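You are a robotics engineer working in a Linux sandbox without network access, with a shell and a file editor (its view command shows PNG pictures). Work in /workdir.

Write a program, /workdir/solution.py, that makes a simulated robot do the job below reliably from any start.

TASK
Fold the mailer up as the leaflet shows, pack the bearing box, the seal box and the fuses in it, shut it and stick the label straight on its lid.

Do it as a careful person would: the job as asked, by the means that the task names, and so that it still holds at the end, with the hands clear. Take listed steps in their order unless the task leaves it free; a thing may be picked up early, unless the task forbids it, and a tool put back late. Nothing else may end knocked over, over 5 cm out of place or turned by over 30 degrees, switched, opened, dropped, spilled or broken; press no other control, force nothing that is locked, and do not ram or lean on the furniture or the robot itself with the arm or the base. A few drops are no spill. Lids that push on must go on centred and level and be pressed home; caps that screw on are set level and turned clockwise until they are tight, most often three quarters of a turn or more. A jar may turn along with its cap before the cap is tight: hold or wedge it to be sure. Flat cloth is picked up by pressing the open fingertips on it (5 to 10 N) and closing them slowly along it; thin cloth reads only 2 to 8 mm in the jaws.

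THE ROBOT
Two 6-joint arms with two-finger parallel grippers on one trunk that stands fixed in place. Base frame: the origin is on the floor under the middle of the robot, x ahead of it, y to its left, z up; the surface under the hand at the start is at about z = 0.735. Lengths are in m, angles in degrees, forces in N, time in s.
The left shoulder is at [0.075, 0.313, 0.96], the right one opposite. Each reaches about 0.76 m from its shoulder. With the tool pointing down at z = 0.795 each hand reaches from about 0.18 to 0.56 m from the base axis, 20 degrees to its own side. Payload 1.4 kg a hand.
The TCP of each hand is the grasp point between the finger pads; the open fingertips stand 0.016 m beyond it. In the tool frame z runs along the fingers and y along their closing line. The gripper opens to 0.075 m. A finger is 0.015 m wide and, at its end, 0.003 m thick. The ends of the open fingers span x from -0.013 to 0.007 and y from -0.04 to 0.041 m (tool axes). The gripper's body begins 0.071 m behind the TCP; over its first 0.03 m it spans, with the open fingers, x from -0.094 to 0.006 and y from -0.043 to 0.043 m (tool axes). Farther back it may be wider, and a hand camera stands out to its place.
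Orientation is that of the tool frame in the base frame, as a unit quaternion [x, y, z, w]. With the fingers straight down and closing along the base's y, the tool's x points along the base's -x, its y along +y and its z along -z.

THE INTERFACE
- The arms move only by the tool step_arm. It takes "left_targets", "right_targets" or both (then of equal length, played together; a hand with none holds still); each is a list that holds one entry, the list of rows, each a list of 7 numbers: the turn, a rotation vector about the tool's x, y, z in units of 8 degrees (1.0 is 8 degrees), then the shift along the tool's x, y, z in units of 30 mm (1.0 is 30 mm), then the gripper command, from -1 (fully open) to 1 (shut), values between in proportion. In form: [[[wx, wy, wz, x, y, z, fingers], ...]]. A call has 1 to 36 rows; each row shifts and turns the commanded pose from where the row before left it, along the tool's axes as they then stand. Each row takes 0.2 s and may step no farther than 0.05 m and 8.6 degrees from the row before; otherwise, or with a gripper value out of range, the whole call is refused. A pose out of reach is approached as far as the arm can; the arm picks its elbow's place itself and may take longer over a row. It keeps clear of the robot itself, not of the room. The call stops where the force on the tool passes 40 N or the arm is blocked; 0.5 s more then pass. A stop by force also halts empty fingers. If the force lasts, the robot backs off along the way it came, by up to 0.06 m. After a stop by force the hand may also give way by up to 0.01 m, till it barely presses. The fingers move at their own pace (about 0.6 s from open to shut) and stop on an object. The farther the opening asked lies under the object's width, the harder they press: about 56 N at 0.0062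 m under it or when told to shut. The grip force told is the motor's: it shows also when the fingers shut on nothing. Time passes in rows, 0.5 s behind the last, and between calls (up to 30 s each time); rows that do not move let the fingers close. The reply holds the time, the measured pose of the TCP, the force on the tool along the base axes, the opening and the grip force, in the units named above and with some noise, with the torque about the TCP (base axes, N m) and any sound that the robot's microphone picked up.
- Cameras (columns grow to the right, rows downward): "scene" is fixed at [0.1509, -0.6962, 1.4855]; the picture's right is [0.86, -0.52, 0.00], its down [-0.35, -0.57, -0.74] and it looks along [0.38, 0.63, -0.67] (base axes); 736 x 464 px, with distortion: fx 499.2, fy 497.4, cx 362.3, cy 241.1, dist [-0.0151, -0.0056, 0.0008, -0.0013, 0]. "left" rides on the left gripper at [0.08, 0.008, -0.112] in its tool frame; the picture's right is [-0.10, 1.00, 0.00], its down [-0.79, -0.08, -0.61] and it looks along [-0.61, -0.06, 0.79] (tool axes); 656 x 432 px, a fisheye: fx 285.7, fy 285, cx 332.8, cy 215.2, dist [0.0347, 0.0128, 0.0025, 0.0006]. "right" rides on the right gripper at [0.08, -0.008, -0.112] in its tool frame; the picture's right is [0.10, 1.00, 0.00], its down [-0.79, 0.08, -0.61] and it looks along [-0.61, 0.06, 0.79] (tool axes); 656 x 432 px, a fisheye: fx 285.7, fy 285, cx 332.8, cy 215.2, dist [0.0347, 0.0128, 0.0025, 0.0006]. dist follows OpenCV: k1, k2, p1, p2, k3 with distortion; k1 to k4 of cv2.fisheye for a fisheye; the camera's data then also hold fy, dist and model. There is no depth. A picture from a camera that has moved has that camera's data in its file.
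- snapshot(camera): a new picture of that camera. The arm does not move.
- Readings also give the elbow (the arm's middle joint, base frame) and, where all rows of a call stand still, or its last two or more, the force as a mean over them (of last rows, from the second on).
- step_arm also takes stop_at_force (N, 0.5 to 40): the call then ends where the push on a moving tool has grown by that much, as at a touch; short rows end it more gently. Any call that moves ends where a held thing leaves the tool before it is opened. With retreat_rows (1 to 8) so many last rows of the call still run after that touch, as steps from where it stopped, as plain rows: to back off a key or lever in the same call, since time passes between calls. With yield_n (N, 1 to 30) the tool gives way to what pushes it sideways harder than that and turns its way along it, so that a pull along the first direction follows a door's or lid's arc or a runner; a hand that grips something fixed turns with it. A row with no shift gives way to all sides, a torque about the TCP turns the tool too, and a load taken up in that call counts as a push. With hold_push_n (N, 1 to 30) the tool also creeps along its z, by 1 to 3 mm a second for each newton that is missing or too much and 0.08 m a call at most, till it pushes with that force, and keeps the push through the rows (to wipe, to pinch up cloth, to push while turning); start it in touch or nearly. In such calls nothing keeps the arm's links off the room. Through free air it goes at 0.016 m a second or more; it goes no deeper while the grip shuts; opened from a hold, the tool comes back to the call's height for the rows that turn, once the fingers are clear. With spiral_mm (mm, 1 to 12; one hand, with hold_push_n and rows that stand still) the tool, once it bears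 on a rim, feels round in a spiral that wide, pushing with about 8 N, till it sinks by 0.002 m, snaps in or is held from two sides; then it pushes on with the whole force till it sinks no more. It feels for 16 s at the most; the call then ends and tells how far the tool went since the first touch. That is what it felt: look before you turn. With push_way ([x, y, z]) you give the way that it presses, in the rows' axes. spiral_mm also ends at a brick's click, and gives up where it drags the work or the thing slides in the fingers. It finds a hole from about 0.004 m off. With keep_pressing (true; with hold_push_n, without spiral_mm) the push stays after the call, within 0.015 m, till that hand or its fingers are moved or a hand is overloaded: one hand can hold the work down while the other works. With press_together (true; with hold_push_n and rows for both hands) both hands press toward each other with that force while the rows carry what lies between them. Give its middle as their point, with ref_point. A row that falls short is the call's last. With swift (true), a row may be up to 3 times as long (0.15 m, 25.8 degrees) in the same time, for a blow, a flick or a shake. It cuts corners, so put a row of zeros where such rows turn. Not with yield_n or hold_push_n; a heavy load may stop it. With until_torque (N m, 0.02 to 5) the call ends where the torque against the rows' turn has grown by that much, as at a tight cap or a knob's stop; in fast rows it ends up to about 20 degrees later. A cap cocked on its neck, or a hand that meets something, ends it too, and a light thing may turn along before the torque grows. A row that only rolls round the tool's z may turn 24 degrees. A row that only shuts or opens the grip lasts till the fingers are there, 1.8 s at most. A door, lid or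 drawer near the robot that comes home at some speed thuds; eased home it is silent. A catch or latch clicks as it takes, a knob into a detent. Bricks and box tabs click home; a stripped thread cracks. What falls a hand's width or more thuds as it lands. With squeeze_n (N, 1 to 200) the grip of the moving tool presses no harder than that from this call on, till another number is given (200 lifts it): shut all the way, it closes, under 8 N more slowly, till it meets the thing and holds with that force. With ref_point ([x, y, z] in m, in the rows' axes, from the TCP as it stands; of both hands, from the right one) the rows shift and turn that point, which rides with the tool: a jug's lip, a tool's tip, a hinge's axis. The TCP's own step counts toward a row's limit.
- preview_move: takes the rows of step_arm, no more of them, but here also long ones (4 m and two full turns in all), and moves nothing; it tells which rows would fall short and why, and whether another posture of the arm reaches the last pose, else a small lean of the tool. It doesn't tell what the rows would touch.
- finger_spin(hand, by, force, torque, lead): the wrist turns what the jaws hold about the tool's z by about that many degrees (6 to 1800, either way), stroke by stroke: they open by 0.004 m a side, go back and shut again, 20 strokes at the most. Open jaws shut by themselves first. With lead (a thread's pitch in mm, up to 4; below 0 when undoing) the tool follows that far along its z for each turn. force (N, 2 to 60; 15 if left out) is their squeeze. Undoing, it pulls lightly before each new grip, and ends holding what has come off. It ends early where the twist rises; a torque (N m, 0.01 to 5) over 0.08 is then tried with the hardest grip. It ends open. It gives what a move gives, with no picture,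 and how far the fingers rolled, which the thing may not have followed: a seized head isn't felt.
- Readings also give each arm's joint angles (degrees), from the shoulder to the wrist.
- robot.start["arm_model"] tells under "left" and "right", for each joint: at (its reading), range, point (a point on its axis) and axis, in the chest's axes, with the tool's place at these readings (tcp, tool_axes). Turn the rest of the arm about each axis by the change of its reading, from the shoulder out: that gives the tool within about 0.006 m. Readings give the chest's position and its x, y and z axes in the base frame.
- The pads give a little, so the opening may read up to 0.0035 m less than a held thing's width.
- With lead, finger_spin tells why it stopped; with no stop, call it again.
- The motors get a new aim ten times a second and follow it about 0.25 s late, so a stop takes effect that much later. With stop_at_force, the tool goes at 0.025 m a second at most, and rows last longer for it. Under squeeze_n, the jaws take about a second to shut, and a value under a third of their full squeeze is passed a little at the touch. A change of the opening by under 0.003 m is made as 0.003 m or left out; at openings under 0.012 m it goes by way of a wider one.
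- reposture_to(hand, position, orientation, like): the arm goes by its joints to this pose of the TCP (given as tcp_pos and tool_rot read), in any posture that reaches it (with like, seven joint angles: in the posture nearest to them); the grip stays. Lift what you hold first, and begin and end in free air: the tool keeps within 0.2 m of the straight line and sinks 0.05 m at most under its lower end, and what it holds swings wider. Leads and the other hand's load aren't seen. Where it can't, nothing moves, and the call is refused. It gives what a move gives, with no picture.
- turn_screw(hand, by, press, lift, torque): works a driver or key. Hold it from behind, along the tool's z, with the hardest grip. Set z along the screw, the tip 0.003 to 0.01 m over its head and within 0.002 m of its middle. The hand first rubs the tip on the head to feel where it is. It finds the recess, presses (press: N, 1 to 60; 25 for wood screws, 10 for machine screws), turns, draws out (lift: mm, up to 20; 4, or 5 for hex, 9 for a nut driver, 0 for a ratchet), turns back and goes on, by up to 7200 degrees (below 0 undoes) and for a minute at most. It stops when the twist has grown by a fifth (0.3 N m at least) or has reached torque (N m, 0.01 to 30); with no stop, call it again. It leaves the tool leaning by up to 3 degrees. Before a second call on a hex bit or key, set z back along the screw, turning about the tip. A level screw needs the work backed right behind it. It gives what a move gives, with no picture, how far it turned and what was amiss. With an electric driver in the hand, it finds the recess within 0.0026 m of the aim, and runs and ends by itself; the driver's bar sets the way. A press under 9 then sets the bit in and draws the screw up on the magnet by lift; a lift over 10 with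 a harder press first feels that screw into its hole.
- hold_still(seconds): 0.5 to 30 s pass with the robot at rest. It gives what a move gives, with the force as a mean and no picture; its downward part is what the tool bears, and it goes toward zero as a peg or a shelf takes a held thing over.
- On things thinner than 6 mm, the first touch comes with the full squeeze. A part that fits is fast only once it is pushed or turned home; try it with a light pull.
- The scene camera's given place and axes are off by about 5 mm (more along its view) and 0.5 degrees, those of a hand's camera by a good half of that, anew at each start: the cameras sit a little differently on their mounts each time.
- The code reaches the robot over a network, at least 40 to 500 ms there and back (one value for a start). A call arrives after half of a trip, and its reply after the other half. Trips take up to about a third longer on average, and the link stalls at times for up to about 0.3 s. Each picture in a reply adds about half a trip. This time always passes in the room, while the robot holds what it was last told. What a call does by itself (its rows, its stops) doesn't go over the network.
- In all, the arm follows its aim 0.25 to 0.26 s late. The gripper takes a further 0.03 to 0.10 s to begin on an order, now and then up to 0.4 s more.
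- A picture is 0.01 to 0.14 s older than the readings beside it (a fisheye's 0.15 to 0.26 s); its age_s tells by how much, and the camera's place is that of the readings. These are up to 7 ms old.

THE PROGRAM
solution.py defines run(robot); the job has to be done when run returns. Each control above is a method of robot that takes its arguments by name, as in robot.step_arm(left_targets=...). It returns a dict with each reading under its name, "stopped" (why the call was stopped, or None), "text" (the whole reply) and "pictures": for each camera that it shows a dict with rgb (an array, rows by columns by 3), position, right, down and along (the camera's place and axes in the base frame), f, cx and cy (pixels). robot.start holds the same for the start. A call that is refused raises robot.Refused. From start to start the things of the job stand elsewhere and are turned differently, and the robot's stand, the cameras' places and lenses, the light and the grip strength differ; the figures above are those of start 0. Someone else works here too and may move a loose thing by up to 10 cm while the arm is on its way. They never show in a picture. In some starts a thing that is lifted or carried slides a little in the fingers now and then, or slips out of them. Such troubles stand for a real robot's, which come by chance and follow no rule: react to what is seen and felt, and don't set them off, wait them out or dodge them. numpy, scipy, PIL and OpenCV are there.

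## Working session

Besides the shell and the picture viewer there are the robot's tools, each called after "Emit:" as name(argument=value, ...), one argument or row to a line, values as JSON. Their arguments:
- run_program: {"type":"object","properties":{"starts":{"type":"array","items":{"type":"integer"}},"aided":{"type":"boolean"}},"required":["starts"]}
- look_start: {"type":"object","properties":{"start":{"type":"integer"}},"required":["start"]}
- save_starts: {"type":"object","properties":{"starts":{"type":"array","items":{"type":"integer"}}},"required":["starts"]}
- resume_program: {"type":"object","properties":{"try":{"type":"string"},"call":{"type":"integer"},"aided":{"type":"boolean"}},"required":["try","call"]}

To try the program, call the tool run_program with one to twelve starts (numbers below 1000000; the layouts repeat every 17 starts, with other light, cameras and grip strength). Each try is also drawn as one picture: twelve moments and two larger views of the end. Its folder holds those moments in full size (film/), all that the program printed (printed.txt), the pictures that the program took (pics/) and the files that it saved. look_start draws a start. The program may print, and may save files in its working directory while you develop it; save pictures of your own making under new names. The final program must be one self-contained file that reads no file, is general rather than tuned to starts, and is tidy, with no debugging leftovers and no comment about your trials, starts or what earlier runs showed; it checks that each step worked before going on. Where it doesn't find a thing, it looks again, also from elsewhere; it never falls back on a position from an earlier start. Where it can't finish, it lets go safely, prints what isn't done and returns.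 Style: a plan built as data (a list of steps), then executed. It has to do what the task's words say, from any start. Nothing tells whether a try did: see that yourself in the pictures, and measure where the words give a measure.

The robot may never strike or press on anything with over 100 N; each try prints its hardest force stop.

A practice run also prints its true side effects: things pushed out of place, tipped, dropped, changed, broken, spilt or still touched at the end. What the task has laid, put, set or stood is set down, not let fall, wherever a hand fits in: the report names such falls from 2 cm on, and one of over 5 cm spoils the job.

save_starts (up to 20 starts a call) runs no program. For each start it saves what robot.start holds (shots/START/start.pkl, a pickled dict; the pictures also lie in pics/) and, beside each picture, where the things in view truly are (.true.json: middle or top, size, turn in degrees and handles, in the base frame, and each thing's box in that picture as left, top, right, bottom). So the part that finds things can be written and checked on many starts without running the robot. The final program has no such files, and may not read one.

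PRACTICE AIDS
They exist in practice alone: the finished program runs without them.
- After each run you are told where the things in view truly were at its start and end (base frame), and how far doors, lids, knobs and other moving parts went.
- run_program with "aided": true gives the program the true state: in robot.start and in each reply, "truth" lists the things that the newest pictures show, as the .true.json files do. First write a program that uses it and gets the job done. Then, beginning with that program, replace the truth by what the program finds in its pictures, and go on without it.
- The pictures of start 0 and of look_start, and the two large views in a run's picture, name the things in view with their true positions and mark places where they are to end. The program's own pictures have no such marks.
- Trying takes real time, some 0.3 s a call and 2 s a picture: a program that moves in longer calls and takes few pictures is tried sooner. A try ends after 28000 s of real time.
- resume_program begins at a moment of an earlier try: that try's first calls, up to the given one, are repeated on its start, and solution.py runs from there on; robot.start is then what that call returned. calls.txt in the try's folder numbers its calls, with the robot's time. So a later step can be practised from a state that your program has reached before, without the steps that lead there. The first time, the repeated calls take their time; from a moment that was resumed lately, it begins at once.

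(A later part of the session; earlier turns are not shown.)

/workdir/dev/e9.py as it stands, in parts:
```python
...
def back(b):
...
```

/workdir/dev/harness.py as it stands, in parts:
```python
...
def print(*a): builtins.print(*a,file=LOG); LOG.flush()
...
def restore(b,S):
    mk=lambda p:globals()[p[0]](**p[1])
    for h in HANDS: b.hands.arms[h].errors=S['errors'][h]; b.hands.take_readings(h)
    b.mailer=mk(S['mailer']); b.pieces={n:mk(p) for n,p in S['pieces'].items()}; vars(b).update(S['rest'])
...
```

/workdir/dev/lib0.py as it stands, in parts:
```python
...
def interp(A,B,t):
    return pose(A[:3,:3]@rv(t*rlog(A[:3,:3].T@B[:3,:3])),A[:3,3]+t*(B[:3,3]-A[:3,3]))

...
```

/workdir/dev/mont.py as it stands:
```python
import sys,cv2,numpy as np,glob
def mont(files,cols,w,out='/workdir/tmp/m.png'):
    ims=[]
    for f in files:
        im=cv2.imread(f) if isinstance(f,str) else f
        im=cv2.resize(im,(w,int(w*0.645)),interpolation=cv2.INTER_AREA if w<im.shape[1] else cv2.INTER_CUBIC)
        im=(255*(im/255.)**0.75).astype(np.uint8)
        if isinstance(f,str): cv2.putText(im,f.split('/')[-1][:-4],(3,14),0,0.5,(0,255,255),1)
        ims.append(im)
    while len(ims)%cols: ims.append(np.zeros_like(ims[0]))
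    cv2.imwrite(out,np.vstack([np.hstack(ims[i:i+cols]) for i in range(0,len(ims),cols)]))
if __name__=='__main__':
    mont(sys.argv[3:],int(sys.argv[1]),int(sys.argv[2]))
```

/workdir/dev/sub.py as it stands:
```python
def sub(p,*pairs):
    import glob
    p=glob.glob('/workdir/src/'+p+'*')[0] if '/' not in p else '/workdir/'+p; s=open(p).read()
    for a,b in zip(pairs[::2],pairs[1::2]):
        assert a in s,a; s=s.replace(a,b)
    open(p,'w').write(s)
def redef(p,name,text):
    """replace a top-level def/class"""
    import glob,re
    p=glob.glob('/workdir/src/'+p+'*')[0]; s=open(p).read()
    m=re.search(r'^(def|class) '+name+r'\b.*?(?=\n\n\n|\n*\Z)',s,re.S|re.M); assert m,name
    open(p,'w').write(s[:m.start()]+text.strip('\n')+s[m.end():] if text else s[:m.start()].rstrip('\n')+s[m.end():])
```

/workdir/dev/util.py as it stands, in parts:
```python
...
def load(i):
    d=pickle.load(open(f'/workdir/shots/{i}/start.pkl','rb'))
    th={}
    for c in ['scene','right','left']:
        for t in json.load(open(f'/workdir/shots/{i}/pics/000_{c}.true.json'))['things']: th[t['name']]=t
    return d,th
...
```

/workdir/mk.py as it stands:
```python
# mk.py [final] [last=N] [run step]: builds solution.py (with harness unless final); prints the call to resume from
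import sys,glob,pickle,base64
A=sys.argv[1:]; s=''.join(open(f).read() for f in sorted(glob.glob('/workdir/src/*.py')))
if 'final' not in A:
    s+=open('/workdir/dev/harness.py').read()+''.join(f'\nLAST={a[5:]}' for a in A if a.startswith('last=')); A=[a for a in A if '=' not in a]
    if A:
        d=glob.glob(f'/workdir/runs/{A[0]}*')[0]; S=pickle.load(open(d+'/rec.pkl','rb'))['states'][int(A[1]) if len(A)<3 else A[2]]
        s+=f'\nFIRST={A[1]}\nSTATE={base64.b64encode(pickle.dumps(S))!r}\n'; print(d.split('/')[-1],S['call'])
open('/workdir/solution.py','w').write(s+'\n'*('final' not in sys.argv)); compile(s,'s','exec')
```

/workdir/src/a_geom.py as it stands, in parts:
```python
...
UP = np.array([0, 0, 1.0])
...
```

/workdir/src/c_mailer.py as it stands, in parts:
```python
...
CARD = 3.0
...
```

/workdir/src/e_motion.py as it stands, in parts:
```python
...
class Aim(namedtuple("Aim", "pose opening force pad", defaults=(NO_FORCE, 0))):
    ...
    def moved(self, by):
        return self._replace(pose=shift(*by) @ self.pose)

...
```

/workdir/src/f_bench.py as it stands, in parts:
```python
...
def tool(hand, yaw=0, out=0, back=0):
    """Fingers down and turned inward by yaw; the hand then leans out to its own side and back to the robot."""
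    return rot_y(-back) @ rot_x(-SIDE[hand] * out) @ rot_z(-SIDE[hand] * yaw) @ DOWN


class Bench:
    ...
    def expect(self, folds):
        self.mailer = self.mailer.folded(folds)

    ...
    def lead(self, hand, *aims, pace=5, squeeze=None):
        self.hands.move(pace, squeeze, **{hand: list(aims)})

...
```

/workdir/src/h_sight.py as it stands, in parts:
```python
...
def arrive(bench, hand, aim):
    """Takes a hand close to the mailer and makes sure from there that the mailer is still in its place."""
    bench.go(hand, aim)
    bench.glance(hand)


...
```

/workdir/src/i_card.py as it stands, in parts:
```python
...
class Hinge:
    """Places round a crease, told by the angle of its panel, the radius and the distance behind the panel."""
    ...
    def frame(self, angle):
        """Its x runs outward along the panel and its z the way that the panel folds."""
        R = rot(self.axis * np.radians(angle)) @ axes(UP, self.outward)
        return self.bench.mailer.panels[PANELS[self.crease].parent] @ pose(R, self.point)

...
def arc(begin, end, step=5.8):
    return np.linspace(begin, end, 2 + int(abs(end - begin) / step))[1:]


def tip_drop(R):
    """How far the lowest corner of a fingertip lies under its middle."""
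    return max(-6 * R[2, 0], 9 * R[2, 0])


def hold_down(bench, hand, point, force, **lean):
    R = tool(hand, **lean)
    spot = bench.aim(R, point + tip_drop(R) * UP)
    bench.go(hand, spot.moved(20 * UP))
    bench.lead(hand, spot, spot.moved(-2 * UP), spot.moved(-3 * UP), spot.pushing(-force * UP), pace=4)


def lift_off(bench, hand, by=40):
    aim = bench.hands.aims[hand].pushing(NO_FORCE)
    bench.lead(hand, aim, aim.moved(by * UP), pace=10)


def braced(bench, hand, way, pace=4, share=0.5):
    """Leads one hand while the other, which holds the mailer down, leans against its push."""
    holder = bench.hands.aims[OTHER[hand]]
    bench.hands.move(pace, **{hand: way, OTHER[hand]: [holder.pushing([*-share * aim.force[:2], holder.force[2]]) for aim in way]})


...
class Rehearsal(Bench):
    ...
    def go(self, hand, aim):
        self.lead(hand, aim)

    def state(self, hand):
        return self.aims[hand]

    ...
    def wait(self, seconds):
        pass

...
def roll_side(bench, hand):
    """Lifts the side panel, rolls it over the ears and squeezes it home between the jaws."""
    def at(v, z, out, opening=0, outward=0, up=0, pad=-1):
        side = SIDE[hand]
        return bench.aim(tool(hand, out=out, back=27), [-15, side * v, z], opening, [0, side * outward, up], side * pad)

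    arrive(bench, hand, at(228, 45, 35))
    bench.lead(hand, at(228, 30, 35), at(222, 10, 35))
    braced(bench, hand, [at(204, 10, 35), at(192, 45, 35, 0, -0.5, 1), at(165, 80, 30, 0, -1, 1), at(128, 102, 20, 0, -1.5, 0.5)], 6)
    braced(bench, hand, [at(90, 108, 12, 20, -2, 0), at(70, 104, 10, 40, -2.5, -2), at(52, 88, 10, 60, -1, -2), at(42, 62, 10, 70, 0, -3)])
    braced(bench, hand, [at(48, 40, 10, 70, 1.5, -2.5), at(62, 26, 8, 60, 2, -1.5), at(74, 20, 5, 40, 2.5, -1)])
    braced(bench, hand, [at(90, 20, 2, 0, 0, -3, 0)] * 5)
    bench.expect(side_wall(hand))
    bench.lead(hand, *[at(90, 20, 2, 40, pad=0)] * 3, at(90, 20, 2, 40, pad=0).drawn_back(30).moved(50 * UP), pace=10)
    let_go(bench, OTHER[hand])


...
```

```bash
cd /workdir && cat > tmp/p.py <<'E'
import sys; sys.path.insert(0,'dev')
from sub import *
redef('i_','sweep_front_wall','''
def sweep_front_wall(bench):
    """Puts a pad behind the lifted edge and folds the wall far over, since it springs back."""
    hand, hinge, width = "right", Hinge(bench, "front wall", -45), 58.2

    def at(angle, push, radius=width):
        R = tool(hand, 90, np.interp(angle, [30, 90], [15, 30]), np.interp(angle, [40, 100], [12, 0]))
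        pad, depth = np.sign(R[:, 1] @ hinge.outward), np.interp(angle, [20, 50, 115, 150], [8, 17, 17, 9])
        slope = np.degrees(np.arctan2(pad * R[:, 1] @ hinge.outward, -pad * R[2, 1]))
        inward = (push + 1.5) * np.tan(np.radians(max(0, slope - angle - 30))) if push else 0
        aim = hinge.aim(R, angle, radius, CARD / 2, 40, push, inward, pad)
        return aim.moved(tip_drop(R) * UP - depth * hinge.frame(max(angle, slope))[:3, 0])

    hold_down(bench, "left", [12, 40, CARD], 20, out=25, back=-5)
    arrive(bench, hand, at(20, 0, width + 8).moved(25 * UP))
    angle, push = bench.mailer.folds["front wall"] + 3, 5
    bench.lead(hand, at(angle, 0, width + 8), at(angle, 0, width + 1))
    for goal in (35, 55, 75, 95, 120, 140, 155, 155):
        if goal >= angle:
            braced(bench, hand, [at(a, push) for a in (angle, *arc(angle, goal, 5))])
            angle, push = goal, np.clip(bench.hands.state(hand).force @ hinge.frame(goal)[:3, 2], 3, 14)
    bench.hands.wait(3)
    braced(bench, hand, [at(140, 0.7 * push), at(120, 0.4 * push), at(100, 0), at(80, 0), at(70, 0).moved(40 * UP)], 8)
    bench.expect({"front wall": 78, "left front ear": -12, "right front ear": -12})
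    lift_off(bench, "left")
''')
E
python tmp/p.py && python mk.py 056 1
```

```text
056_start0 68
```

Emit:
resume_program(
  try="056_start0",
  call=68,
  aided=true,
)

```text
start 0: the program ran to its end; ended at 761 s after 228 calls; force stops 0; side effects: none; picture: runs/057_start0/film.png
truly, at the start (base frame, m): mailer middle [0.364, -0.08, 0.736], turned -92.0 degrees; bearing box middle [0.63, 0.273, 0.753], turned 65.0 degrees; mailer inside top [0.368, -0.08, 0.738], turned -92.0 degrees; seal box middle [0.562, 0.324, 0.758], turned 54.0 degrees; fuses middle [0.493, 0.375, 0.755], turned 64.0 degrees; label middle [0.409, -0.417, 0.81], turned -79.0 degrees; mailer front wall middle [0.279, -0.077, 0.736], turned to 0.0 degrees (shut 90.0, open 0.0); mailer right front ear middle [0.276, -0.192, 0.736], turned to -0.0 degrees (shut 90.0, open 0.0); mailer right outer wall middle [0.36, -0.202, 0.736], turned to -0.0 degrees (shut 90.0, open 0.0); mailer right wall top middle [0.358, -0.235, 0.736], turned to 0.0 degrees (shut 90.0, open 0.0); mailer back wall middle [0.449, -0.083, 0.736], turned to -0.0 degrees (shut 90.0, open 0.0); mailer right inner wall middle [0.357, -0.267, 0.736], turned to 0.0 degrees (shut 90.0, open 0.0); mailer right back ear middle [0.444, -0.198, 0.736], turned to 0.0 degrees (shut 90.0, open 0.0); mailer left front ear middle [0.283, 0.038, 0.736], turned to -0.0 degrees (shut 90.0, open 0.0); mailer left outer wall middle [0.368, 0.042, 0.736], turned to -0.0 degrees (shut 90.0, open 0.0); mailer left wall top middle [0.369, 0.075, 0.736], turned to 0.0 degrees (shut 90.0, open 0.0)
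truly, at the end (base frame, m): mailer middle [0.361, -0.057, 0.736], turned -94.0 degrees; bearing box middle [0.63, 0.273, 0.753], turned 65.0 degrees; mailer inside top [0.365, -0.057, 0.738], turned -94.0 degrees; seal box middle [0.562, 0.324, 0.758], turned 54.0 degrees; fuses middle [0.493, 0.375, 0.755], turned 64.0 degrees; label middle [0.409, -0.417, 0.81], turned -79.0 degrees; mailer left inner wall middle [0.371, 0.093, 0.784], turned to 46.6 degrees (shut 90.0, open 0.0); mailer right inner wall middle [0.349, -0.242, 0.752], turned to 0.9 degrees (shut 90.0, open 0.0); mailer left wall top middle [0.371, 0.095, 0.754], turned to 37.1 degrees (shut 90.0, open 0.0); label feeder middle [0.451, -0.409, 0.772], turned -79.0 degrees; mailer right wall top middle [0.351, -0.211, 0.746], turned to 0.9 degrees (shut 90.0, open 0.0); mailer left front ear middle [0.329, 0.039, 0.769], turned to 80.9 degrees (shut 90.0, open 0.0); mailer left outer wall middle [0.369, 0.065, 0.744], turned to 14.2 degrees (shut 90.0, open 0.0); mailer right outer wall middle [0.353, -0.179, 0.741], turned to 9.2 degrees (shut 90.0, open 0.0); mailer right front ear middle [0.316, -0.149, 0.769], turned to 77.5 degrees (shut 90.0, open 0.0); mailer right back ear middle [0.412, -0.156, 0.773], turned to 77.3 degrees (shut 90.0, open 0.0)
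truly, parts that move: mailer front wall turns from 90 (shut) to 0 (open) degrees: 0 at the start, 0 to 146.4 on the way, 77.3 at the end; mailer right front ear turns from 90 (shut) to 0 (open) degrees: -0 at the start, -27.8 to 155.2 on the way, 77.5 at the end; mailer right outer wall turns from 90 (shut) to 0 (open) degrees: -0 at the start, -0 to 38.9 on the way, 9.2 at the end; mailer right wall top turns from 90 (shut) to 0 (open) degrees: 0 at the start, 0 to 2 on the way, 0.9 at the end; mailer back wall turns from 90 (shut) to 0 (open) degrees: -0 at the start, -0 to 92 on the way, 47.8 at the end; mailer right inner wall turns from 90 (shut) to 0 (open) degrees: 0 at the start, 0 to 1.1 on the way, 0.9 at the end; mailer right back ear turns from 90 (shut) to 0 (open) degrees: 0 at the start, 0 to 156.5 on the way, 77.3 at the end; mailer left front ear turns from 90 (shut) to 0 (open) degrees: -0 at the start, -27.8 to 155.3 on the way, 80.9 at the end
reached 10 cpu 42
```

```bash
cd /workdir && ./lg 057; ./lg 057 1 | sed -n 5,14p; ./lg 057 10 | head -50
```

```text
== 057_start0
 glance[4] M-3,0,0 #1[21] @367,-82,-0 fw=85 #2[33] @368,-80,0 rbe=17 #3[55] @372,-65,-0 rbe=82 #4[74] @371,-65,0 bw=28 lbe=89 #5[84] @371,-62,-0 bw=38 insp[98] lwt=-0(-5) #6[98] @370,-61,0 lfe=81 glance[102] lwt=0(-5) insp[112] M-3,1,0 lwt=0(-4) #7[112] @369,-63,-0 rfe=80 insp[122] liw=-0(4) lwt=0(-5) rwt=1(-4) #8[122] @365,-61,2 row=15 glance[124] liw=-0(4) lwt=0(-5) insp[132] liw=0(5) lwt=1(-6) rwt=1(-4) #9[132] @360,-67,-1 low=16 glance[134] rwt=1(-4) glance[138] liw=0(6) lwt=1(-6) rwt=1(-5) insp[150] liw=60(110) lwt=48(-7) rwt=1(-5) lfe=82(77) low=51(56) glance[152] rwt=1(-5) glance[156] lwt=48(-7) rwt=1(-5) low=50(55) insp[183] rwt=1(-4) glance[185] rwt=1(-4) glance[189] rwt=1(-3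) insp[201] M-3,0,-0 liw=46(38) lwt=37(47) rwt=1(-5) glance[203] liw=46(38) lwt=37(46) insp[210] lwt=37(42) rwt=1(-7) glance[212] rwt=1(-7) glance[216] M-1,3,1 riw=1(6) rwt=1(-5) row=3(16) insp[228] liw=47(39) lwt=37(46) rwt=1(-8) # STOPPED it did not work in 4 tries 

glance[4] M-3,0,0
  [5] r-112,-45,16 d-2,0,1 F0,0,-0 w40.0 sweep_front_wall M-3,0,0
  [6] r-107,-46,26 d-4,-1,3 F6,1,-2 w40.3 l9,36,3 d-3,-4,-0 F-2,1,-18 w0.0 sweep_front_wall fw=30(18)
  [7] r-102,-46,34 d-13,-1,-0 F5,0,-2 w40.3 l9,36,3 d-3,-4,-1 F-1,1,-19 w0.0 sweep_front_wall fw=39(18)
  [8] r-92,-50,40 d-20,-5,-3 F5,0,0 w40.3 l11,36,4 d-1,-4,-0 F-1,1,-18 w0.0 sweep_front_wall M1,0,2 fw=47(18)
  [9] r-51,-46,50 d3,-1,4 F5,2,-6 w40.3 l11,36,4 d-1,-4,-0 F-2,1,-18 w0.0 sweep_front_wall M1,0,2 fw=93(18)
  [10] r-28,-45,43 d9,0,1 F4,0,-1 w40.3 l11,36,3 d-1,-3,-1 F-2,1,-18 w0.0 sweep_front_wall M1,0,2 fw=124(18)
  [11] r-21,-45,38 d0,0,3 F3,0,-5 w40.3 l11,36,3 d-1,-4,-1 F-1,1,-18 w0.0 sweep_front_wall M1,0,2 fw=135(18)
  [12] r-18,-45,35 d-6,0,8 F3,2,-12 w40.3 l11,37,3 d-1,-3,-1 F-1,1,-18 w0.0 sweep_front_wall M1,0,2 lfe=-11(1) rfe=-11(2) fw=140(18)
  [13] r-16,-45,32 d-3,0,6 F6,1,-15 w40.3 l11,37,3 d-1,-3,-1 F-2,1,-18 w0.0 sweep_front_wall M1,0,2 lfe=-22(1) rfe=-22(2) fw=145(18)
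0
  [133] r68,-88,93 d-1,2,5 F0,0,-3 w40.0 go rwt=1(-4)
glance[134] rwt=1(-4)
  [135] r66,-89,36 d-1,1,-0 F0,0,1 w2.2 close_on_card M-2,3,0 rwt=1(-4)
  [136] r29,-92,29 d-5,2,-0 F4,1,-13 w2.2 raise_back_wall M-5,3,-2 liw=0(5) rwt=1(-4) row=10(18) rbe=77(90) bw=90(35)
  [137] l-14,224,46 d1,-4,1 F-1,2,2 w0.0 go M-5,3,-2 liw=0(5) lwt=1(-7) rwt=1(-4) row=10(18)
glance[138] liw=0(6) lwt=1(-6) rwt=1(-5)
  [139] l-16,219,11 d-1,-3,1 F-1,1,1 w0.0 roll_side liw=0(6) lwt=1(-6) rwt=1(-5)
  [140] l-17,123,104 d-2,-5,2 F-1,0,2 w0.0 r36,-94,29 d-4,1,-1 F3,1,-12 w2.2 roll_side lwt=7(-6) rwt=1(-5) lfe=85(80)
  [141] l-20,39,58 d-5,-3,-4 F-1,2,-0 w70.6 r36,-93,29 d-4,1,-1 F3,1,-11 w2.2 roll_side M-6,-1,4 liw=27(6) lwt=74(-6) rwt=1(-5) lfe=90(80) low=90(16)
  [142] l-15,74,21 d0,0,1 F0,2,-2 w39.6 r36,-93,29 d-4,2,-1 F3,0,-10 w2.2 roll_side M-3,2,1 liw=73(6) lwt=90(-6) rwt=1(-5) lfe=89(80) low=89(16) row=10(14)
  [143] l-13,93,21 d2,3,1 F0,-1,-4 w8.6 r35,-90,29 d-5,4,-0 F4,0,-12 w2.2 roll_side M-2,4,1 liw=112(6) lwt=68(-6) rwt=1(-5) lfe=90(80) low=90(16) row=10(14)
  [144] l-32,88,98 d-3,-3,2 F1,0,-2 w40.0 roll_side M-3,4,1 liw=60(99) lwt=48(81) rwt=1(-5) lfe=82(90)
  [145] r13,-101,66 d1,0,2 F-1,0,2 w26.3 let_go M-3,1,-0 liw=60(99) lwt=48(81) rwt=1(-5) lfe=82(90) low=51(90)
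  [146] l-34,263,172 d-1,-1,-3 F-1,2,3 w0.0 go M-3,1,-0 lwt=48(81) rwt=1(-5) bw=48(90)
  [147] r-18,-267,175 d-1,-1,0 F0,0,-1 w0.0 go M-3,1,-0 liw=60(99) lwt=48(81) rwt=1(-5) lfe=82(90) low=51(90)
insp[150] liw=60(110) lwt=48(-7) rwt=1(-5) lfe=82(77) low=51(56)
  [151] r49,-90,92 d-1,-1,3 F0,0,-1 w40.0 go rwt=1(-5)
glance[152] rwt=1(-5)
  [153] r60,-90,39 d0,0,2 F0,0,-0 w2.2 close_on_card rwt=1(-5)
  [154] r32,-96,30 d-2,-1,1 F2,1,-12 w2.2 raise_back_wall rwt=1(-5) row=5(13) rbe=77(90) bw=92(47)
  [155] l-16,225,45 d-1,-3,0 F-1,2,3 w0.0 go lwt=48(-7) rwt=1(-5) low=50(55) row=5(13)
glance[156] lwt=48(-7) rwt=1(-5) low=50(55)
  [157] l-17,218,9 d-2,-4,-1 F-2,3,3 w0.0 roll_side lwt=48(-7) rwt=1(-5) low=50(55)
  [158] l-15,114,108 d0,-14,6 F-1,2,3 w0.0 r33,-93,29 d-3,0,-0 F4,1,-15 w2.2 roll_side liw=60(111) lwt=48(-7) rwt=1(-5)
  [159] l-24,59,52 d-9,17,-10 F0,-3,-3 w70.6 r34,-95,30 d-2,-1,1 F3,1,-12 w2.2 roll_side liw=65(111) lwt=62(-7) rwt=1(-5) lfe=75(80) low=23(55)
  [160] l-21,87,16 d-6,13,-4 F1,0,-2 w40.3 r34,-94,30 d-3,0,1 F3,0,-11 w2.2 roll_side liw=103(111) lwt=74(-7) rwt=1(-5) lfe=86(80) low=-0(55)
  [161] l-20,93,17 d-5,3,-3 F1,-1,-4 w2.2 r33,-92,30 d-3,1,1 F4,1,-13 w2.2 roll_side M-1,4,-1 liw=103(111) lwt=75(-7) rwt=1(-5) lfe=90(80) low=12(55)
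  [162] l-33,89,98 d-4,-2,1 F0,0,-0 w40.3 roll_side M-1,4,-1 liw=60(99) rwt=1(-5) lfe=81(90)
  [163] r10,-101,68 d1,-1,4 F-1,0,2 w25.6 let_go M-5,5,-1 liw=60(99) lwt=48(81) rwt=1(-5) lfe=81(90) low=22(90)
  [164] l-45,260,174 d-4,-3,-1 F0,2,3 w0.0 go M-5,5,-1 liw=60(99) rwt=1(-5) bw=48(91)
  [165] r-8,-266,177 d0,0,2 F0,1,-3 w0.0 go M-5,5,-1 liw=60(99) lwt=48(81) rwt=1(-5) lfe=81(90) low=22(90)
  [169] l-52,145,209 d-3,-3,1 F3,-1,-2 w0.0 go M-5,5,-1 liw=60(99) lwt=48(81) rwt=1(-5) lfe=81(90) low=22(90)
  [172] l125,208,181 d-2,-4,2 F0,1,1 w0.0 go M-5,5,-1 liw=60(99) lwt=48(81) rwt=1(-5)
  [175] l-41,261,175 d0,-2,0 F-1,1,2 w0.0 go M-5,5,-1 liw=60(99) lwt=48(81) rwt=1(-5) lfe=81(90) low=22(90)
  [176] r-48,-47,159 d1,0,5 F0,0,0 w0.0 go M-5,5,-1 liw=60(99) lwt=48(81) rwt=1(-5) lfe=81(90) bw=48(91)
  [179] r-135,-115,214 d0,0,4 F0,1,-2 w0.0 go M-5,5,-1 liw=60(99) lwt=48(81) rwt=1(-5) lfe=81(90) low=22(90)
  [182] r-9,-266,178 d0,0,3 F0,0,-2 w0.0 go M-5,5,-1 liw=60(99) lwt=48(81) rwt=1(-5) lfe=81(90) low=22(90)
insp[183] rwt=1(-4)
  [184] r52,-89,92 d2,1,4 F0,0,-3 w40.0 go rwt=1(-4)
glance[185] rwt=1(-4)
  [186] r58,-90,38 d0,0,1 F0,0,-0 w2.2 close_on_card rwt=1(-4)
  [187] r31,-94,31 d-3,0,1 F3,0,-12 w2.2 raise_back_wall M-4,1,-1 rwt=1(-4) rbe=77(90) bw=90(49)
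  [188] l-15,225,46 d0,-3,1 F-2,3,4 w0.0 go M-4,1,-1 rwt=1(-4)
glance[189] rwt=1(-3)
  [190] l-17,216,10 d-2,-6,0 F-2,4,4 w0.0 roll_side rwt=1(-3)
  [191] l-16,113,109 d-1,-15,7 F-1,2,2 w0.0 r34,-93,29 d-4,1,-0 F4,2,-17 w2.2 roll_side rwt=1(-3)
  [192] l-29,49,49 d-14,7,-13 F-1,2,3 w68.8 r34,-92,29 d-4,1,-0 F4,1,-15 w2.2 roll_side rwt=1(-3) low=8(21)
  [193] l-24,92,11 d-9,18,-9 F0,0,-1 w39.6 r35,-94,30 d-3,0,1 F4,0,-12 w2.2 roll_side M-3,3,-0 liw=46(59) lwt=37(49) rwt=1(-3) low=5(21)
  [194] l-26,95,11 d-11,5,-9 F0,0,-1 w2.2 r33,-91,30 d-5,2,0 F4,1,-14 w2.2 roll_side M0,5,-1 liw=46(59) lwt=37(49) rwt=1(-3) lfe=89(78) low=14(21)
```

```bash
cd /workdir && grep -v "^ *$" runs/038*/printed.txt | cut -c1-260 | tail -14; echo; grep -v "^ *$" runs/039*/printed.txt | cut -c1-260 | tail -14; grep -n -A14 "^def roll" dev/e1[0-9].py | tail -18 | cut -c1-330
```

```text
[15] (70, 104) g0 l[-17 64 106] d[-2 -6 2] F[0.3 -2.2 -1.9] liw=14 lwt=24
[16] (52, 88) g0 l[-18 44 90] d[-3 -8 2] F[0.3 -0.2 -1.8] low=90 lwt=51
[17] (42, 62) g0 l[-19 43 56] d[-4 1 -6] F[-0.8 1.1 -0.9] lbe=89 liw=11 low=85 lwt=93
[18] (48, 40) g1 l[-19 50 37] d[-4 2 -3] F[0. 1.8 -1.9] liw=42 lwt=86
[19] (62, 26) g0 l[-19 71 21] d[-4 9 -5] F[-0.2 2.1 -0.4] liw=62 low=89 lwt=98 M[0 0 1] -1 t0
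[20] (74, 20) g1 l[-15 77 21] d[0 3 1] F[0.2 2.4 -1.7] rbe=74 rfe=78 row=12 M[2 5 1] -2 t0
[21] (80, 18) g0 l[-12 78 23] d[3 -2 5] F[0.3 0.9 -1.2] liw=61 M[4 7 1] -3 t0
[22] (90, 18) g56 l[-16 95 22] d[-1 5 4] F[1.4 -1.5 -3.7] w8.6 liw=102 lwt=79 M[3 4 2] -2 t0
[23] (90, 18) g56 l[-16 95 22] d[-1 5 4] F[1.4 -1.5 -3.7] w8.6 M[3 4 2] -2 t0
[24] snap  M[3 4 2] -2 t0
[25] open l[-16 91 20] d[-1 1 2] F[0.8 -0.6 -1.8] liw=100 M[3 4 1] -2 t0
[29] snap  M[3 4 1] -2 t0
   >> heard: click, click
[33] snap lwt=80

   >> the left forearm leant on something, up to 9 N
   >> the left forearm leant on something, up to 9 N
[33] round 190 r36 R-0.7 T0.6 r[69 -46 147] d[21 4 16] F[0.6 0.6 -0.9] liw=97 lwt=83 riw=99 rlw=3 rwt=80 M[-22 3 52] -11 t33
   >> the left forearm leant on something, up to 8 N
   >> the left forearm leant on something, up to 5 N
[38] snap bw=91 M[-28  -1   1] -11 t0
   >> heard: click, click
[44] round 196 r38 R0.7 T-0.8 l[61 45 152] d[23 -5 22] F[-1. 0.4 0.5] fw=89 l=4 M[-20 -14 3] 8 t1
[49] snap l=1 M[-34   5   1] 15 t0
[53] tuck r[37 -10 176] d[2 0 -1] F[-0.4 -0.3 -4.2] w2.2 l=5 tf=65 M[5 0 3] 0 t1
[54] snap  M[5 0 3] 0 t1
[55] lid r[-6 -10 167] d[-2 0 -4] F[0.3 0.4 -4. ] w2.2 l=24 tf=42 M[4 0 1] 0 t0
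[56] snap  M[4 0 1] 0 t0
[60] snap l=9 tf=32 M[5 0 1] 0 t0
```

```bash
cd /workdir && grep -n -A16 "^def roll" dev/prim.py dev/e1[0-9].py | cut -d- -f3- | tail -36 | cut -c1-300; grep -l click runs/*/printed.txt
```

```text
    H=b.hands; s=SIDE[h]
    def at(v,z,out,w,fv,fz,pad=-1): return b.aim(tool(h,out=out,back=27),[U,s*v,z],w,[0,s*fv,fz],s*pad)
    b.go(h,at(228,30,35,0,0,0)); H.move(pace=5,**{h:at(222,10,35,0,0,0)})
    braced(b,h,[at(*row) for row in ((204,10,35,0,0,0),(192,45,35,0,-0.5,1),(165,80,30,0,-1,1),(128,102,20,0,-1.5,0.5))],6); b.show('up',h)
    for row in ((90,108,12,20,-2,0),(70,104,10,40,-2.5,-2),(52,88,10,60,-1,-2),(42,62,10,70,0,-3),(48,40,10,70,1.5,-2.5),(62,26,8,60,2,-1.5),(74,20,5,40,2.5,-1),(90,20,2,0,0,-3,0),(90,20,2,0,0,-3,0)):
        braced(b,h,[at(*row)]); b.show(str(row[:2])+' g%.0f'%H.reply[h+'_gripper_force'],h)
    b.snap(h,sync=False); H.grip(h,40); b.show('open',h); H.move(**{h:at(90,110,0,40,0,0,0).moved([-40,0,0])}); b.snap()
def push_round(b,h,name,along,r,Rof,top,T):
    H=b.hands; A=Arc(b,name,along); a0=b.mailer.folds[name]
    def at(a,T,r=r):
        x=A.aim(Rof(a),a,r,3,0,0,T); return x.moved([0,0,max(0,TABLE+3+low(Rof(a))-x.pose[2,3])])
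    first=at(a0-15,0,r+26); b.go(h,first.moved(-20*first.pose[:3,2]))
    H.move(pace=5,**{h:[first,at(a0-15,0)]+[at(a,T*min(1,(a-a0)/25)) for a in np.linspace(a0,top,14)]+[at(top,T)]})
    b.show('round %.0f r%.0f R%.1f T%.1f'%A.read(H.state(h),3),h); rest=0.55*(top-10); end=at(rest-20,0)
    H.move(pace=7,**{h:[at(a,T*max(0,a-rest)/(top-rest)) for a in np.linspace(top,rest-20,8)]+[end.moved(-40*end.pose[:3,2])]}); b.expect({name:rest})
def back_ear(b,h):
runs/038_start0/printed.txt
runs/039_start0/printed.txt
runs/042_start0/printed.txt
```

```bash
cd /workdir && python - <<'E'
import pickle
R=pickle.load(open('runs/057_start0/rec.pkl','rb'))
L=[l for l in R['looks'] if l['name']=='inspect'][0]
print(L['truth'].keys())
for k in ('mailer','mailer left inner wall','mailer inside','mailer left wall top'): print(L['truth'].get(k))
E
```

```text
dict_keys(['mailer', 'bearing box', 'mailer inside', 'seal box', 'fuses', 'label', 'label feeder', 'mailer right inner wall', 'mailer left inner wall', 'mailer left wall top', 'mailer right wall top', 'mailer left front ear', 'mailer left outer wall', 'mailer right outer wall', 'mailer right front ear', 'mailer right back ear', 'mailer back wall', 'mailer left back ear', 'mailer front wall', 'mailer lid'])
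{'name': 'mailer', 'centre': [0.366, -0.082, 0.737], 'size': [0.186, 0.113, 0.003], 'yaw': -90.0, 'tilt': 0, 'foot_top_z': [0.735, 0.738]}
{'name': 'mailer left inner wall', 'centre': [0.365, 0.105, 0.737], 'handles': [[0.365, 0.126, 0.737]], 'moves': 'turns', 'axis': [1.0, 0.0, 0.0], 'pivot': [0.365, 0.076, 0.737], 'now': -0.0, 'shut_open': [90.0, 0.0]}
{'name': 'mailer inside', 'top': [0.37, -0.082, 0.738], 'size': [0.142, 0.086], 'yaw': -90.0}
{'name': 'mailer left wall top', 'centre': [0.365, 0.073, 0.737], 'moves': 'turns', 'axis': [1.0, 0.0, 0.0], 'pivot': [0.365, 0.07, 0.737], 'now': -0.0, 'shut_open': [90.0, 0.0]}
```

```bash
cd /workdir
cat > tmp/p.py <<'E'
import sys; sys.path.insert(0,'dev')
from sub import *
sub('i_','''    braced(bench, hand, [at(90, 20, 2, 0, 0, -3, 0)] * 5)
''','''    braced(bench, hand, [at(90, 20, 2, 0, 0, -3, 0)] * 5)
    bench.lead(hand, *[at(90, 17, 2, 0, 0, -12, 0)] * 4, squeeze=10)
    bench.lead(hand, *[at(90, 17, 2, 0, 0, -24, 0)] * 4, squeeze=10)
    bench.lead(hand, at(90, 17, 2, 0, 0, 0, 0))
''')
E
python tmp/p.py && python mk.py 057 10 last=11; grep -n "resum\|^132\|^ *200" runs/057_start0/calls.txt | head; wc -l runs/057_start0/calls.txt; head -3 runs/057_start0/calls.txt
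```

```text
057_start0 132
132:132 282.3 s snapshot
200:200 453.8 s snapshot
296 runs/057_start0/calls.txt
1 2.8 s step_arm
2 5.7 s step_arm
3 5.9 s snapshot
```

```bash
cd /workdir && python - <<'E'
import sys,pickle; sys.path.insert(0,'dev')
from sub import *
sub('dev/harness.py',"    mk=lambda p:globals()[p[0]](**p[1])\n","    mk=lambda p:globals()[p[0]](**p[1]); b.robot.calls=S['call']\n")
f='runs/057_start0/rec.pkl'; R=pickle.load(open(f,'rb'))
for s in R['states'].values(): s['call']+=68
pickle.dump(R,open(f,'wb'))
E
python mk.py 057 10 last=11; ls runs/057_start0/pics | head -4
```

```text
057_start0 200
088_right.json
088_right.png
093_right.json
093_right.png
```

Emit:
resume_program(
  try="057_start0",
  call=200,
  aided=true,
)

```text
start 0: the program ran to its end; ended at 506 s after 15 calls; force stops 0; side effects: pk mailer is still touched; picture: runs/058_start0/film.png
truly, at the start (base frame, m): mailer middle [0.364, -0.08, 0.736], turned -92.0 degrees; bearing box middle [0.63, 0.273, 0.753], turned 65.0 degrees; mailer inside top [0.368, -0.08, 0.738], turned -92.0 degrees; seal box middle [0.562, 0.324, 0.758], turned 54.0 degrees; fuses middle [0.493, 0.375, 0.755], turned 64.0 degrees; label middle [0.409, -0.417, 0.81], turned -79.0 degrees; mailer front wall middle [0.279, -0.077, 0.736], turned to 0.0 degrees (shut 90.0, open 0.0); mailer right front ear middle [0.276, -0.192, 0.736], turned to -0.0 degrees (shut 90.0, open 0.0); mailer right outer wall middle [0.36, -0.202, 0.736], turned to -0.0 degrees (shut 90.0, open 0.0); mailer right wall top middle [0.358, -0.235, 0.736], turned to 0.0 degrees (shut 90.0, open 0.0); mailer back wall middle [0.449, -0.083, 0.736], turned to -0.0 degrees (shut 90.0, open 0.0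); mailer right inner wall middle [0.357, -0.267, 0.736], turned to 0.0 degrees (shut 90.0, open 0.0); mailer right back ear middle [0.444, -0.198, 0.736], turned to 0.0 degrees (shut 90.0, open 0.0); mailer left front ear middle [0.283, 0.038, 0.736], turned to -0.0 degrees (shut 90.0, open 0.0); mailer left outer wall middle [0.368, 0.042, 0.736], turned to -0.0 degrees (shut 90.0, open 0.0); mailer left wall top middle [0.369, 0.075, 0.736], turned to 0.0 degrees (shut 90.0, open 0.0)
truly, at the end (base frame, m): mailer middle [0.353, -0.06, 0.736], turned -90.0 degrees; bearing box middle [0.63, 0.273, 0.753], turned 65.0 degrees; mailer inside top [0.357, -0.06, 0.738], turned -90.0 degrees; seal box middle [0.562, 0.324, 0.758], turned 54.0 degrees; fuses middle [0.493, 0.375, 0.755], turned 64.0 degrees; label middle [0.409, -0.417, 0.81], turned -79.0 degrees; mailer left front ear middle [0.318, 0.03, 0.767], turned to 89.5 degrees (shut 90.0, open 0.0); mailer left outer wall middle [0.353, 0.033, 0.766], turned to 89.6 degrees (shut 90.0, open 0.0); mailer left inner wall middle [0.353, 0.026, 0.767], turned to 101.3 degrees (shut 90.0, open 0.0); mailer left wall top middle [0.353, 0.03, 0.795], turned to 77.8 degrees (shut 90.0, open 0.0); mailer left back ear middle [0.388, 0.029, 0.767], turned to 89.8 degrees (shut 90.0, open 0.0); mailer front wall middle [0.293, -0.06, 0.765], turned to 84.0 degrees (shut 90.0, open 0.0); mailer back wall middle [0.413, -0.061, 0.765], turned to 82.8 degrees (shut 90.0, open 0.0); mailer left lid wing middle [0.425, 0.043, 0.849], turned to -0.7 degrees (shut 90.0, open 0.0); mailer lid middle [0.424, -0.061, 0.848], turned to -1.0 degrees (shut 90.0, open 0.0); mailer right front ear middle [0.317, -0.155, 0.767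], turned to 80.2 degrees (shut 90.0, open 0.0)
truly, parts that move: mailer front wall turns from 90 (shut) to 0 (open) degrees: 0 at the start, 0 to 146.4 on the way, 84 at the end; mailer right front ear turns from 90 (shut) to 0 (open) degrees: -0 at the start, -27.8 to 155.2 on the way, 80.2 at the end; mailer right outer wall turns from 90 (shut) to 0 (open) degrees: -0 at the start, -0 to 38.9 on the way, 11.1 at the end; mailer right wall top turns from 90 (shut) to 0 (open) degrees: 0 at the start, 0 to 2 on the way, 1 at the end; mailer back wall turns from 90 (shut) to 0 (open) degrees: -0 at the start, -0 to 90 on the way, 82.8 at the end; mailer right inner wall turns from 90 (shut) to 0 (open) degrees: 0 at the start, 0 to 1.1 on the way, 1.1 at the end; mailer right back ear turns from 90 (shut) to 0 (open) degrees: 0 at the start, 0 to 156.5 on the way, 78.6 at the end; mailer left front ear turns from 90 (shut) to 0 (open) degrees: -0 at the start, -27.8 to 155.3 on the way, 89.5 at the end
reached 10 cpu 4
```

```bash
cd /workdir && ./lg 058 | cut -c1-700; ./lg 058 10 | sed -n 9,20p
```

```text
== 058_start0
 glance[202] rwt=1(-4) glance[206] liw=0(6) rwt=1(-4) lwt=1(-6) >>[212] left hand out of reach, approached as far as the arm can: row 2 (row 2: the arm would meet the robot's body; short by 0.014 m and lock the left side wall: a place was out of reach >>[213] left hand out of reach, approached as far as the arm can: row 7 (row 7: the arm would meet the robot's body; short by 0.008 m and insp[215] M-3,5,1 liw=101(6) rwt=1(-4) lwt=78(-6) row=11(16) low=90(16) lfe=90(79) bw=83(89) # STOPPED the left hand finds no way to its aim 

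  [208] l-17,124,104 d-2,-4,2 F-1,0,2 w0.0 r34,-93,29 d-5,2,-1 F4,1,-13 w2.2 roll_side M-3,2,-0 rwt=1(-4) lwt=7(-6) row=10(16) lfe=85(79)
  [209] l-20,39,60 d-5,-3,-2 F-1,2,0 w70.6 r35,-94,29 d-4,1,-1 F2,0,-9 w2.2 roll_side M-8,-1,4 liw=26(6) rwt=1(-4) lwt=73(-6) row=10(16) low=90(16) lfe=90(79)
  [210] l-16,74,22 d-1,0,2 F1,2,-3 w40.0 r35,-93,29 d-4,1,-1 F2,-1,-8 w2.2 roll_side M-5,1,2 liw=75(6) rwt=1(-4) lwt=89(-6) row=10(16) low=89(16) lfe=89(79)
  [211] l-13,93,22 d2,3,2 F0,-1,-4 w8.6 r35,-92,29 d-4,3,-0 F3,0,-10 w2.2 roll_side M-4,4,1 liw=108(6) rwt=1(-4) lwt=72(-6) row=10(16) low=90(16) lfe=90(79)
>[212] left hand out of reach, approached as far as the arm can: row 2 (row 2: the arm would meet the robot's body; short by 0.014 m and 
  [212] l-15,93,21 d0,0,-0 F0,0,1 w9.0 roll_side M-4,4,1 liw=108(6) rwt=1(-4) lwt=72(-6) row=10(16) low=90(16) lfe=90(79)
ck the left side wall: a place was out of reach
>[213] left hand out of reach, approached as far as the arm can: row 7 (row 7: the arm would meet the robot's body; short by 0.008 m and 
  [213] l-27,101,7 d0,0,0 F1,0,-2 w25.2 back_off M-4,4,1 liw=101(6) rwt=1(-4) lwt=78(-6) row=10(16) low=90(16) lfe=90(79)
  [214] r3,-97,67 d1,3,5 F3,1,-2 w18.4 back_off M-3,5,1 liw=101(6) rwt=1(-4) lwt=78(-6) row=11(16) low=90(16) lfe=90(79)
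  [215] r-21,-263,178 d0,2,3 F0,0,-1 w0.0 go M-3,5,1 liw=101(6) lwt=78(-6) low=90(16) lfe=90(79) bw=83(89)
insp[215] M-3,5,1 liw=101(6) rwt=1(-4) lwt=78(-6) row=11(16) low=90(16) lfe=90(79) bw=83(89)
```

```bash
cd /workdir && cat src/d_room.py; cat dev/dry.py | cut -c1-260; cat dev/env.py | cut -c1-200 | head -30
```

```text
# ---------------------------------------------------------------- keeping clear of things

Solid = namedtuple("Solid", "pose corners height")


def block(T, length, width, height):
    """A box that stands on the origin of T."""
    return Solid(T, both_sides([(length / 2, width / 2), (-length / 2, width / 2)]), height)


def finger_balls():
    balls = []
    for back, flare, radius in ((2, 5, 1.5), (8, 11, 2.2), (15, 18, 3), (23, 26, 4), (32, 36, 5.3),
                                (42, 50, 7), (53, 80, 9), (66, 104, 11)):
        for x in np.linspace(6 - radius, radius - flare, int(np.ceil((6 + flare) / (5 + 1.5 * radius)))):
            balls.append((x, radius, -back, radius))
    return np.array(balls)


FINGER_BALLS = finger_balls()
PALM_BALLS = np.array(
    [(x, y, -89, 11) for x in np.linspace(-88, -4, 5) for y in np.linspace(-34, 34, 4)]
    + [(-44, 0, -back, 31) for back in (118, 140, 165)]
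    + [(x, 0, -131, 11) for x in (0, 20, 40, 60)] + [(85, 0, -133, 22), (-80, 0, -120, 17)])


def hand_balls(T, opening, *load):
    """Balls (centre, radius) that fill a hand whose fingertips are at T."""
    finger = FINGER_BALLS + [0, opening / 2, 0, 0]
    balls = np.vstack([finger, finger * [1, -1, 1, 1], PALM_BALLS, *load])
    return np.column_stack([carry(T, balls[:, :3]), balls[:, 3]])


def arm_balls(arm, q, opening):
    T, joint_axes, (_, shoulder, elbow, wrist, knuckle, _) = arm.chain(q + arm.errors[:6])
    forearm = elbow + rot(joint_axes[2] * np.radians(-35)) @ unit(wrist - elbow) * 80
    links = np.array([(*(shoulder + t * (elbow - shoulder)), 48) for t in (0.25, 0.5, 0.75, 1)]
                     + [(*(forearm + t * (wrist - forearm)), 40) for t in (0, 0.25, 0.5, 0.75, 1)]
                     + [(*knuckle, 40), (*(knuckle + 37 * SIDE[arm.name] * joint_axes[4]), 39),
                        (*carry(T, [-44, 0, -195]), 36)])
    base = arm.base(arm.errors)
    links[:, :3] = carry(base, links[:, :3])
    return np.vstack([hand_balls(base @ T, opening, arm.load), links])


def ball_gap(a, b):
    return (cdist(a[:, :3], b[:, :3]) - a[:, 3:] - b[:, 3]).min()


class Obstacles:
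    def __init__(self, solids):
        self.names = list(solids)
        self.planes = np.zeros((len(solids), 12, 4))
        for planes, (T, corners, height) in zip(self.planes, solids.values()):
            corners = np.array(corners, float)
            normals = unit((np.roll(corners, -1, 0) - corners)[:, ::-1] * [1, -1])
            sides = np.column_stack([normals, np.zeros(len(corners)), -(normals * corners).sum(1)])
            planes[:] = np.vstack([[0, 0, -1, 0], [0, 0, 1, -height], np.resize(sides, (10, 4))]) @ inverse(T)

    def gaps(self, balls, axis=1):
        """How far the balls stay from each solid, or with axis 0 each ball from the solids."""
        beyond = self.planes[..., :3] @ balls[:, :3].T + self.planes[..., 3:]
        over, beside = beyond[:, :2].max(1), beyond[:, 2:].max(1)
        distance = np.hypot(over.clip(0), beside.clip(0)) + np.maximum(over, beside).clip(None, 0)
        return (distance - balls[:, 3]).min(axis)

    def hits(self, eye, rays):
        """For each ray from the eye, the first solid that it meets and how far off that is."""
        toward = self.planes[..., :3] @ rays.T + 1e-9
        depths = -(self.planes @ np.append(eye, 1))[..., None] / toward
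        enter, leave = np.where(toward < 0, depths, 0).max(1), np.where(toward > 0, depths, np.inf).min(1)
        enter[leave <= enter.clip(0)] = np.inf
        return enter.argmin(0), enter.min(0)


def find_route(arm, begin, end, opening, obstacles, other_arm):
    """Postures that lead from begin to end, clear of the obstacles and the other arm; None if there are none."""
    def gaps_at(q):
        balls = arm_balls(arm, q, opening)
        return balls[0, :3], np.append(obstacles.gaps(balls), ball_gap(balls, other_arm) - 15)

    def clear(a, b):
        count = 2 + int(np.degrees(np.abs(b - a)) @ [8, 8, 7, 5, 4, 2] / 20)
        for t in sorted(np.arange(1, count + 1) / count, key=lambda t: t * 7.3 % 1):
            tip, gaps = gaps_at(a + t * (b - a))
            if (gaps < np.min([np.minimum(g - 2 + 0.2 * np.linalg.norm(tip - p), margin) for p, g in ends], axis=0)).any():
                return False
        return True

    def shortened(route):
        skip = next((i for i in range(len(route) - 1, 1, -1) if clear(route[0], route[i])), 1)
        return route[1:] and [route[skip]] + shortened(route[skip:])

    ends, margin = [gaps_at(begin), gaps_at(end)], 22
    if clear(begin, end):
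        return [end]
    chance, own, others = np.random.default_rng(0), [[end]], [[begin]]
    for turn, margin in enumerate(np.linspace(22, 8, 500)):
        own, others = others, own
        path, share, by = own[0], 0, [0, 0, 50 + 50 * (turn // 2)]
        if turn >= 6:
            path, share = own[int(len(own) * chance.random() ** 2)], chance.random() ** 3
            by = chance.uniform(0.3, 1) * chance.normal([-20, 70 * SIDE[arm.name], 80], [70, 100, 60])
        via = arm.angles_for(shift(*by) @ arm.true_pose(blend := path[-1] + share * (others[0][0] - path[-1])), blend, rounds=6)[0]
        if clear(path[-1], via):
            own.append(path + [via])
            for other in sorted(others, key=lambda other: np.linalg.norm(other[-1] - via))[:4]:
                if clear(via, other[-1]):
                    route = own[-1] + other[::-1]
                    return shortened(route if route[0] is begin else route[::-1])
    return None

# dry run of the plan: reach and clearances.  usage: dry.py layouts... [from=word]
exec(open('/workdir/dev/env.py').read()); import traceback,time
def short(n): return ''.join(w[0] for w in n.split())
Bench.glance=lambda b,*c:None
def see_closely(b,h,p): return p
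def find_item(b,n): return b.pieces[n]
def is_labelled(b): return True
for s in PLAN:
    if getattr(s.check,'__name__','')=='is_labelled': s.check=is_labelled
def inspect(b,c=()):
    for hand in sorted(HANDS, key=lambda hand: -b.hands.aims[hand].pose[2, 3]): stand_by(b,hand)
VERB='-v' in sys.argv
def rig(i):
    b=layout(i); H=b.hands; worst={}; rows=[0]; grip={}
    def play(tracks,**o):
        n=max(map(len,tracks.values())); rows[0]+=n+4; O=Obstacles(b.solids())
        for i in range(n):
            for h,t in tracks.items(): H.row(h,*t[min(i,len(t)-1)])
            if i%2 and i<n-1: continue
            B={h:b.balls(h) for h in HANDS}
            def note(k,g): worst[k]=min(worst.get(k,1e9),g)
            note('arms',ball_gap(B['left'],B['right'])-10)
            C={h:arm_balls(H.arms[h],H.led.get(h,H.angles[h]),H.aims[h].opening) for h in HANDS}
            note('cmd',min(ball_gap(C['left'],C['right']),ball_gap(C['left'],B['right']),ball_gap(B['left'],C['right']))-10)
            for h in tracks:
                note(h[0]+':cmdbody',O.gaps(C[h])[1:3].min())
                a=H.arms[h]; q=H.angles[h]; far=B[h][np.linalg.norm(B[h][:,:3]-B[h][0,:3],axis=1).clip(None,np.linalg.norm(B[h][:,:3]-B[h][len(FINGER_BALLS),:3],axis=1))>25]
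                if not len(a.load):
                  for k,g in zip(O.names,O.gaps(far)):
                    if VERB or k not in (*PANELS,*ITEMS,'label'): note(h[0]+':'+(short(k) if k in PANELS else k),g)
                m=np.degrees(np.minimum(q-a.limits[:,0],a.limits[:,1]-q)); note(f'{h[0]}:J{m.argmin()+1}',m.min())
    H.play=play; H.state=lambda h:H.aims[h]; H.wait=lambda t:None
    def opening(h):
        f=sys._getframe(1); return f.f_locals['hold'].width if 'hold' in f.f_locals else max(H.aims[h].opening,2)
    H.opening=opening; return b,worst,rows
def dry(i):
    b,worst,rows=rig(i); out=f'## {i}'; inspect(b); worst.clear()
    for k,s in enumerate(PLAN):
        o=''; F=b.mailer.frame
        try:
            for t in range(s.tries):
                if t and s.is_done(b): break
                t0=time.process_time(); make_room(b,s.rehearsal or s.action,s.place); t0=time.process_time()-t0; o+=' cpu%.0f'%t0*(t0>5); o+=''.join(f' m{k}={g:.0f}' for k,g in worst.items() if g<6); worst.clear(); s.action(b); inspect(b)
            else: o+=' NOTDONE'
            if t>1: o+=f' x{t}'
        except Trouble as e: o+=f' TROUBLE {e} {[(f.name,f.lineno) for f in traceback.extract_tb(e.__traceback__)[1:-1]]}'
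        if F is not b.mailer.frame: o+=' @%.0f,%.0f,%.0f'%(*b.mailer.frame[:2,3],heading(b.mailer.frame))
        o+=''.join(f' {k}={g:.0f}' for k,g in worst.items() if g<6); worst.clear()
        if o: out+=('\n' if VERB else ' |')+f'{k}'+(' '+s.name if VERB else '')+o
        if 'TROUBLE' in o: break
    return out+' T%.0f'%(rows[0]/5)
if __name__=='__main__':
    from multiprocessing import get_context
    with get_context('fork').Pool(2) as p:
        for o in p.imap(dry,[int(a) for a in sys.argv[1:] if a.isdigit()] or range(17)): print(o)
import sys,pickle,glob,json
sys.path.insert(0,'/workdir/dev')
from util import load,loadpic,runpics
for f in sorted(glob.glob('/workdir/src/*.py')): exec(compile(open(f).read(),f,'exec'))
np.set_printoptions(precision=2,suppress=True,linewidth=180)
def truth(r): return {t['name']:t for t in r.get('truth',[])}
def readpose(l,h): return pose(Rotation.from_quat(l[h+'_tool_rot']).as_matrix(),1000*np.array(l[h+'_tcp_pos']))@TIP
from mont import mont
def draw(data,p,things,camera=None,crop=0):
    im=cv2.resize(data['rgb'][:,:,::-1],None,fx=2,fy=2,interpolation=cv2.INTER_CUBIC); camera=p.camera if camera is None else camera
    im[cv2.resize(p.clear,None,fx=2,fy=2)<0.5]//=2; allp=[]
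    for t in things:
        e=visible_edges(t,camera[:3,3]); px=p.project(e.points,camera)*2+0.5; allp.append(px)
        for q,o in zip(px,e.outline): cv2.circle(im,tuple(np.int32(q.clip(-999,9999)*16)),20,(0,0,255) if o else (255,80,0),-1,cv2.LINE_AA,4)
    if crop:
        px=np.vstack(allp).clip(0,im.shape[1::-1]); c=(px.min(0)+px.max(0))/2; w=max(np.ptp(px[:,0]),np.ptp(px[:,1])/.645)*crop+20; im=cv2.getRectSubPix(im,(int(w),int(w*.645)),tuple(c))
    return im
LEAF=[(720,-125,-5),(655,-146,-13),(623,-61,16),(654,13,-4),(708,7,6),(780,7,0),(790,-157,1),(653,29,-18),(646,-99,1),(680,-147,2),(843,-45,-12),(763,-149,2),(694,-107,-12),(685,-88,6),(684,16,9),(655
class Fake:
    Refused=Exception
    def __init__(s,i): s.start,s.th=load(i)
def layout(i):
    """a bench with the true layout"""
    b=Bench(Fake(i)); th=b.robot.th; c=lambda n:1000*np.array(th[n]['centre'][:2]); P=lambda n,z,a=0:pose(rot_z(th[n]['yaw']+a),[*c(n),z])
    b.mailer=Mailer(P('mailer',TABLE,90)); b.unseen={}; b.table_edge={5:275,6:275,11:275,10:330}.get(i,LEAF[i][0]-500)
    for n in ITEMS: b.pieces[n]=Piece(P(n,TABLE+9),n)
    d=c('fuses')-c('seal box'); b.pieces['board']=Piece(pose(rot_z(np.degrees(np.arctan2(d[1],d[0]))+90),[*c('seal box'),TABLE]),'board')
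    b.pieces['label']=Piece(P('label',810,90),'label'); b.pieces['feeder']=Piece(P('label',TABLE,90)@shift(43,0,0),'feeder')
    b.pieces['leaflet']=Leaflet(pose(rot_z(LEAF[i][2]),[*LEAF[i][:2],TABLE]),'leaflet')
    b.label_lean=label_lean(b); return b
```

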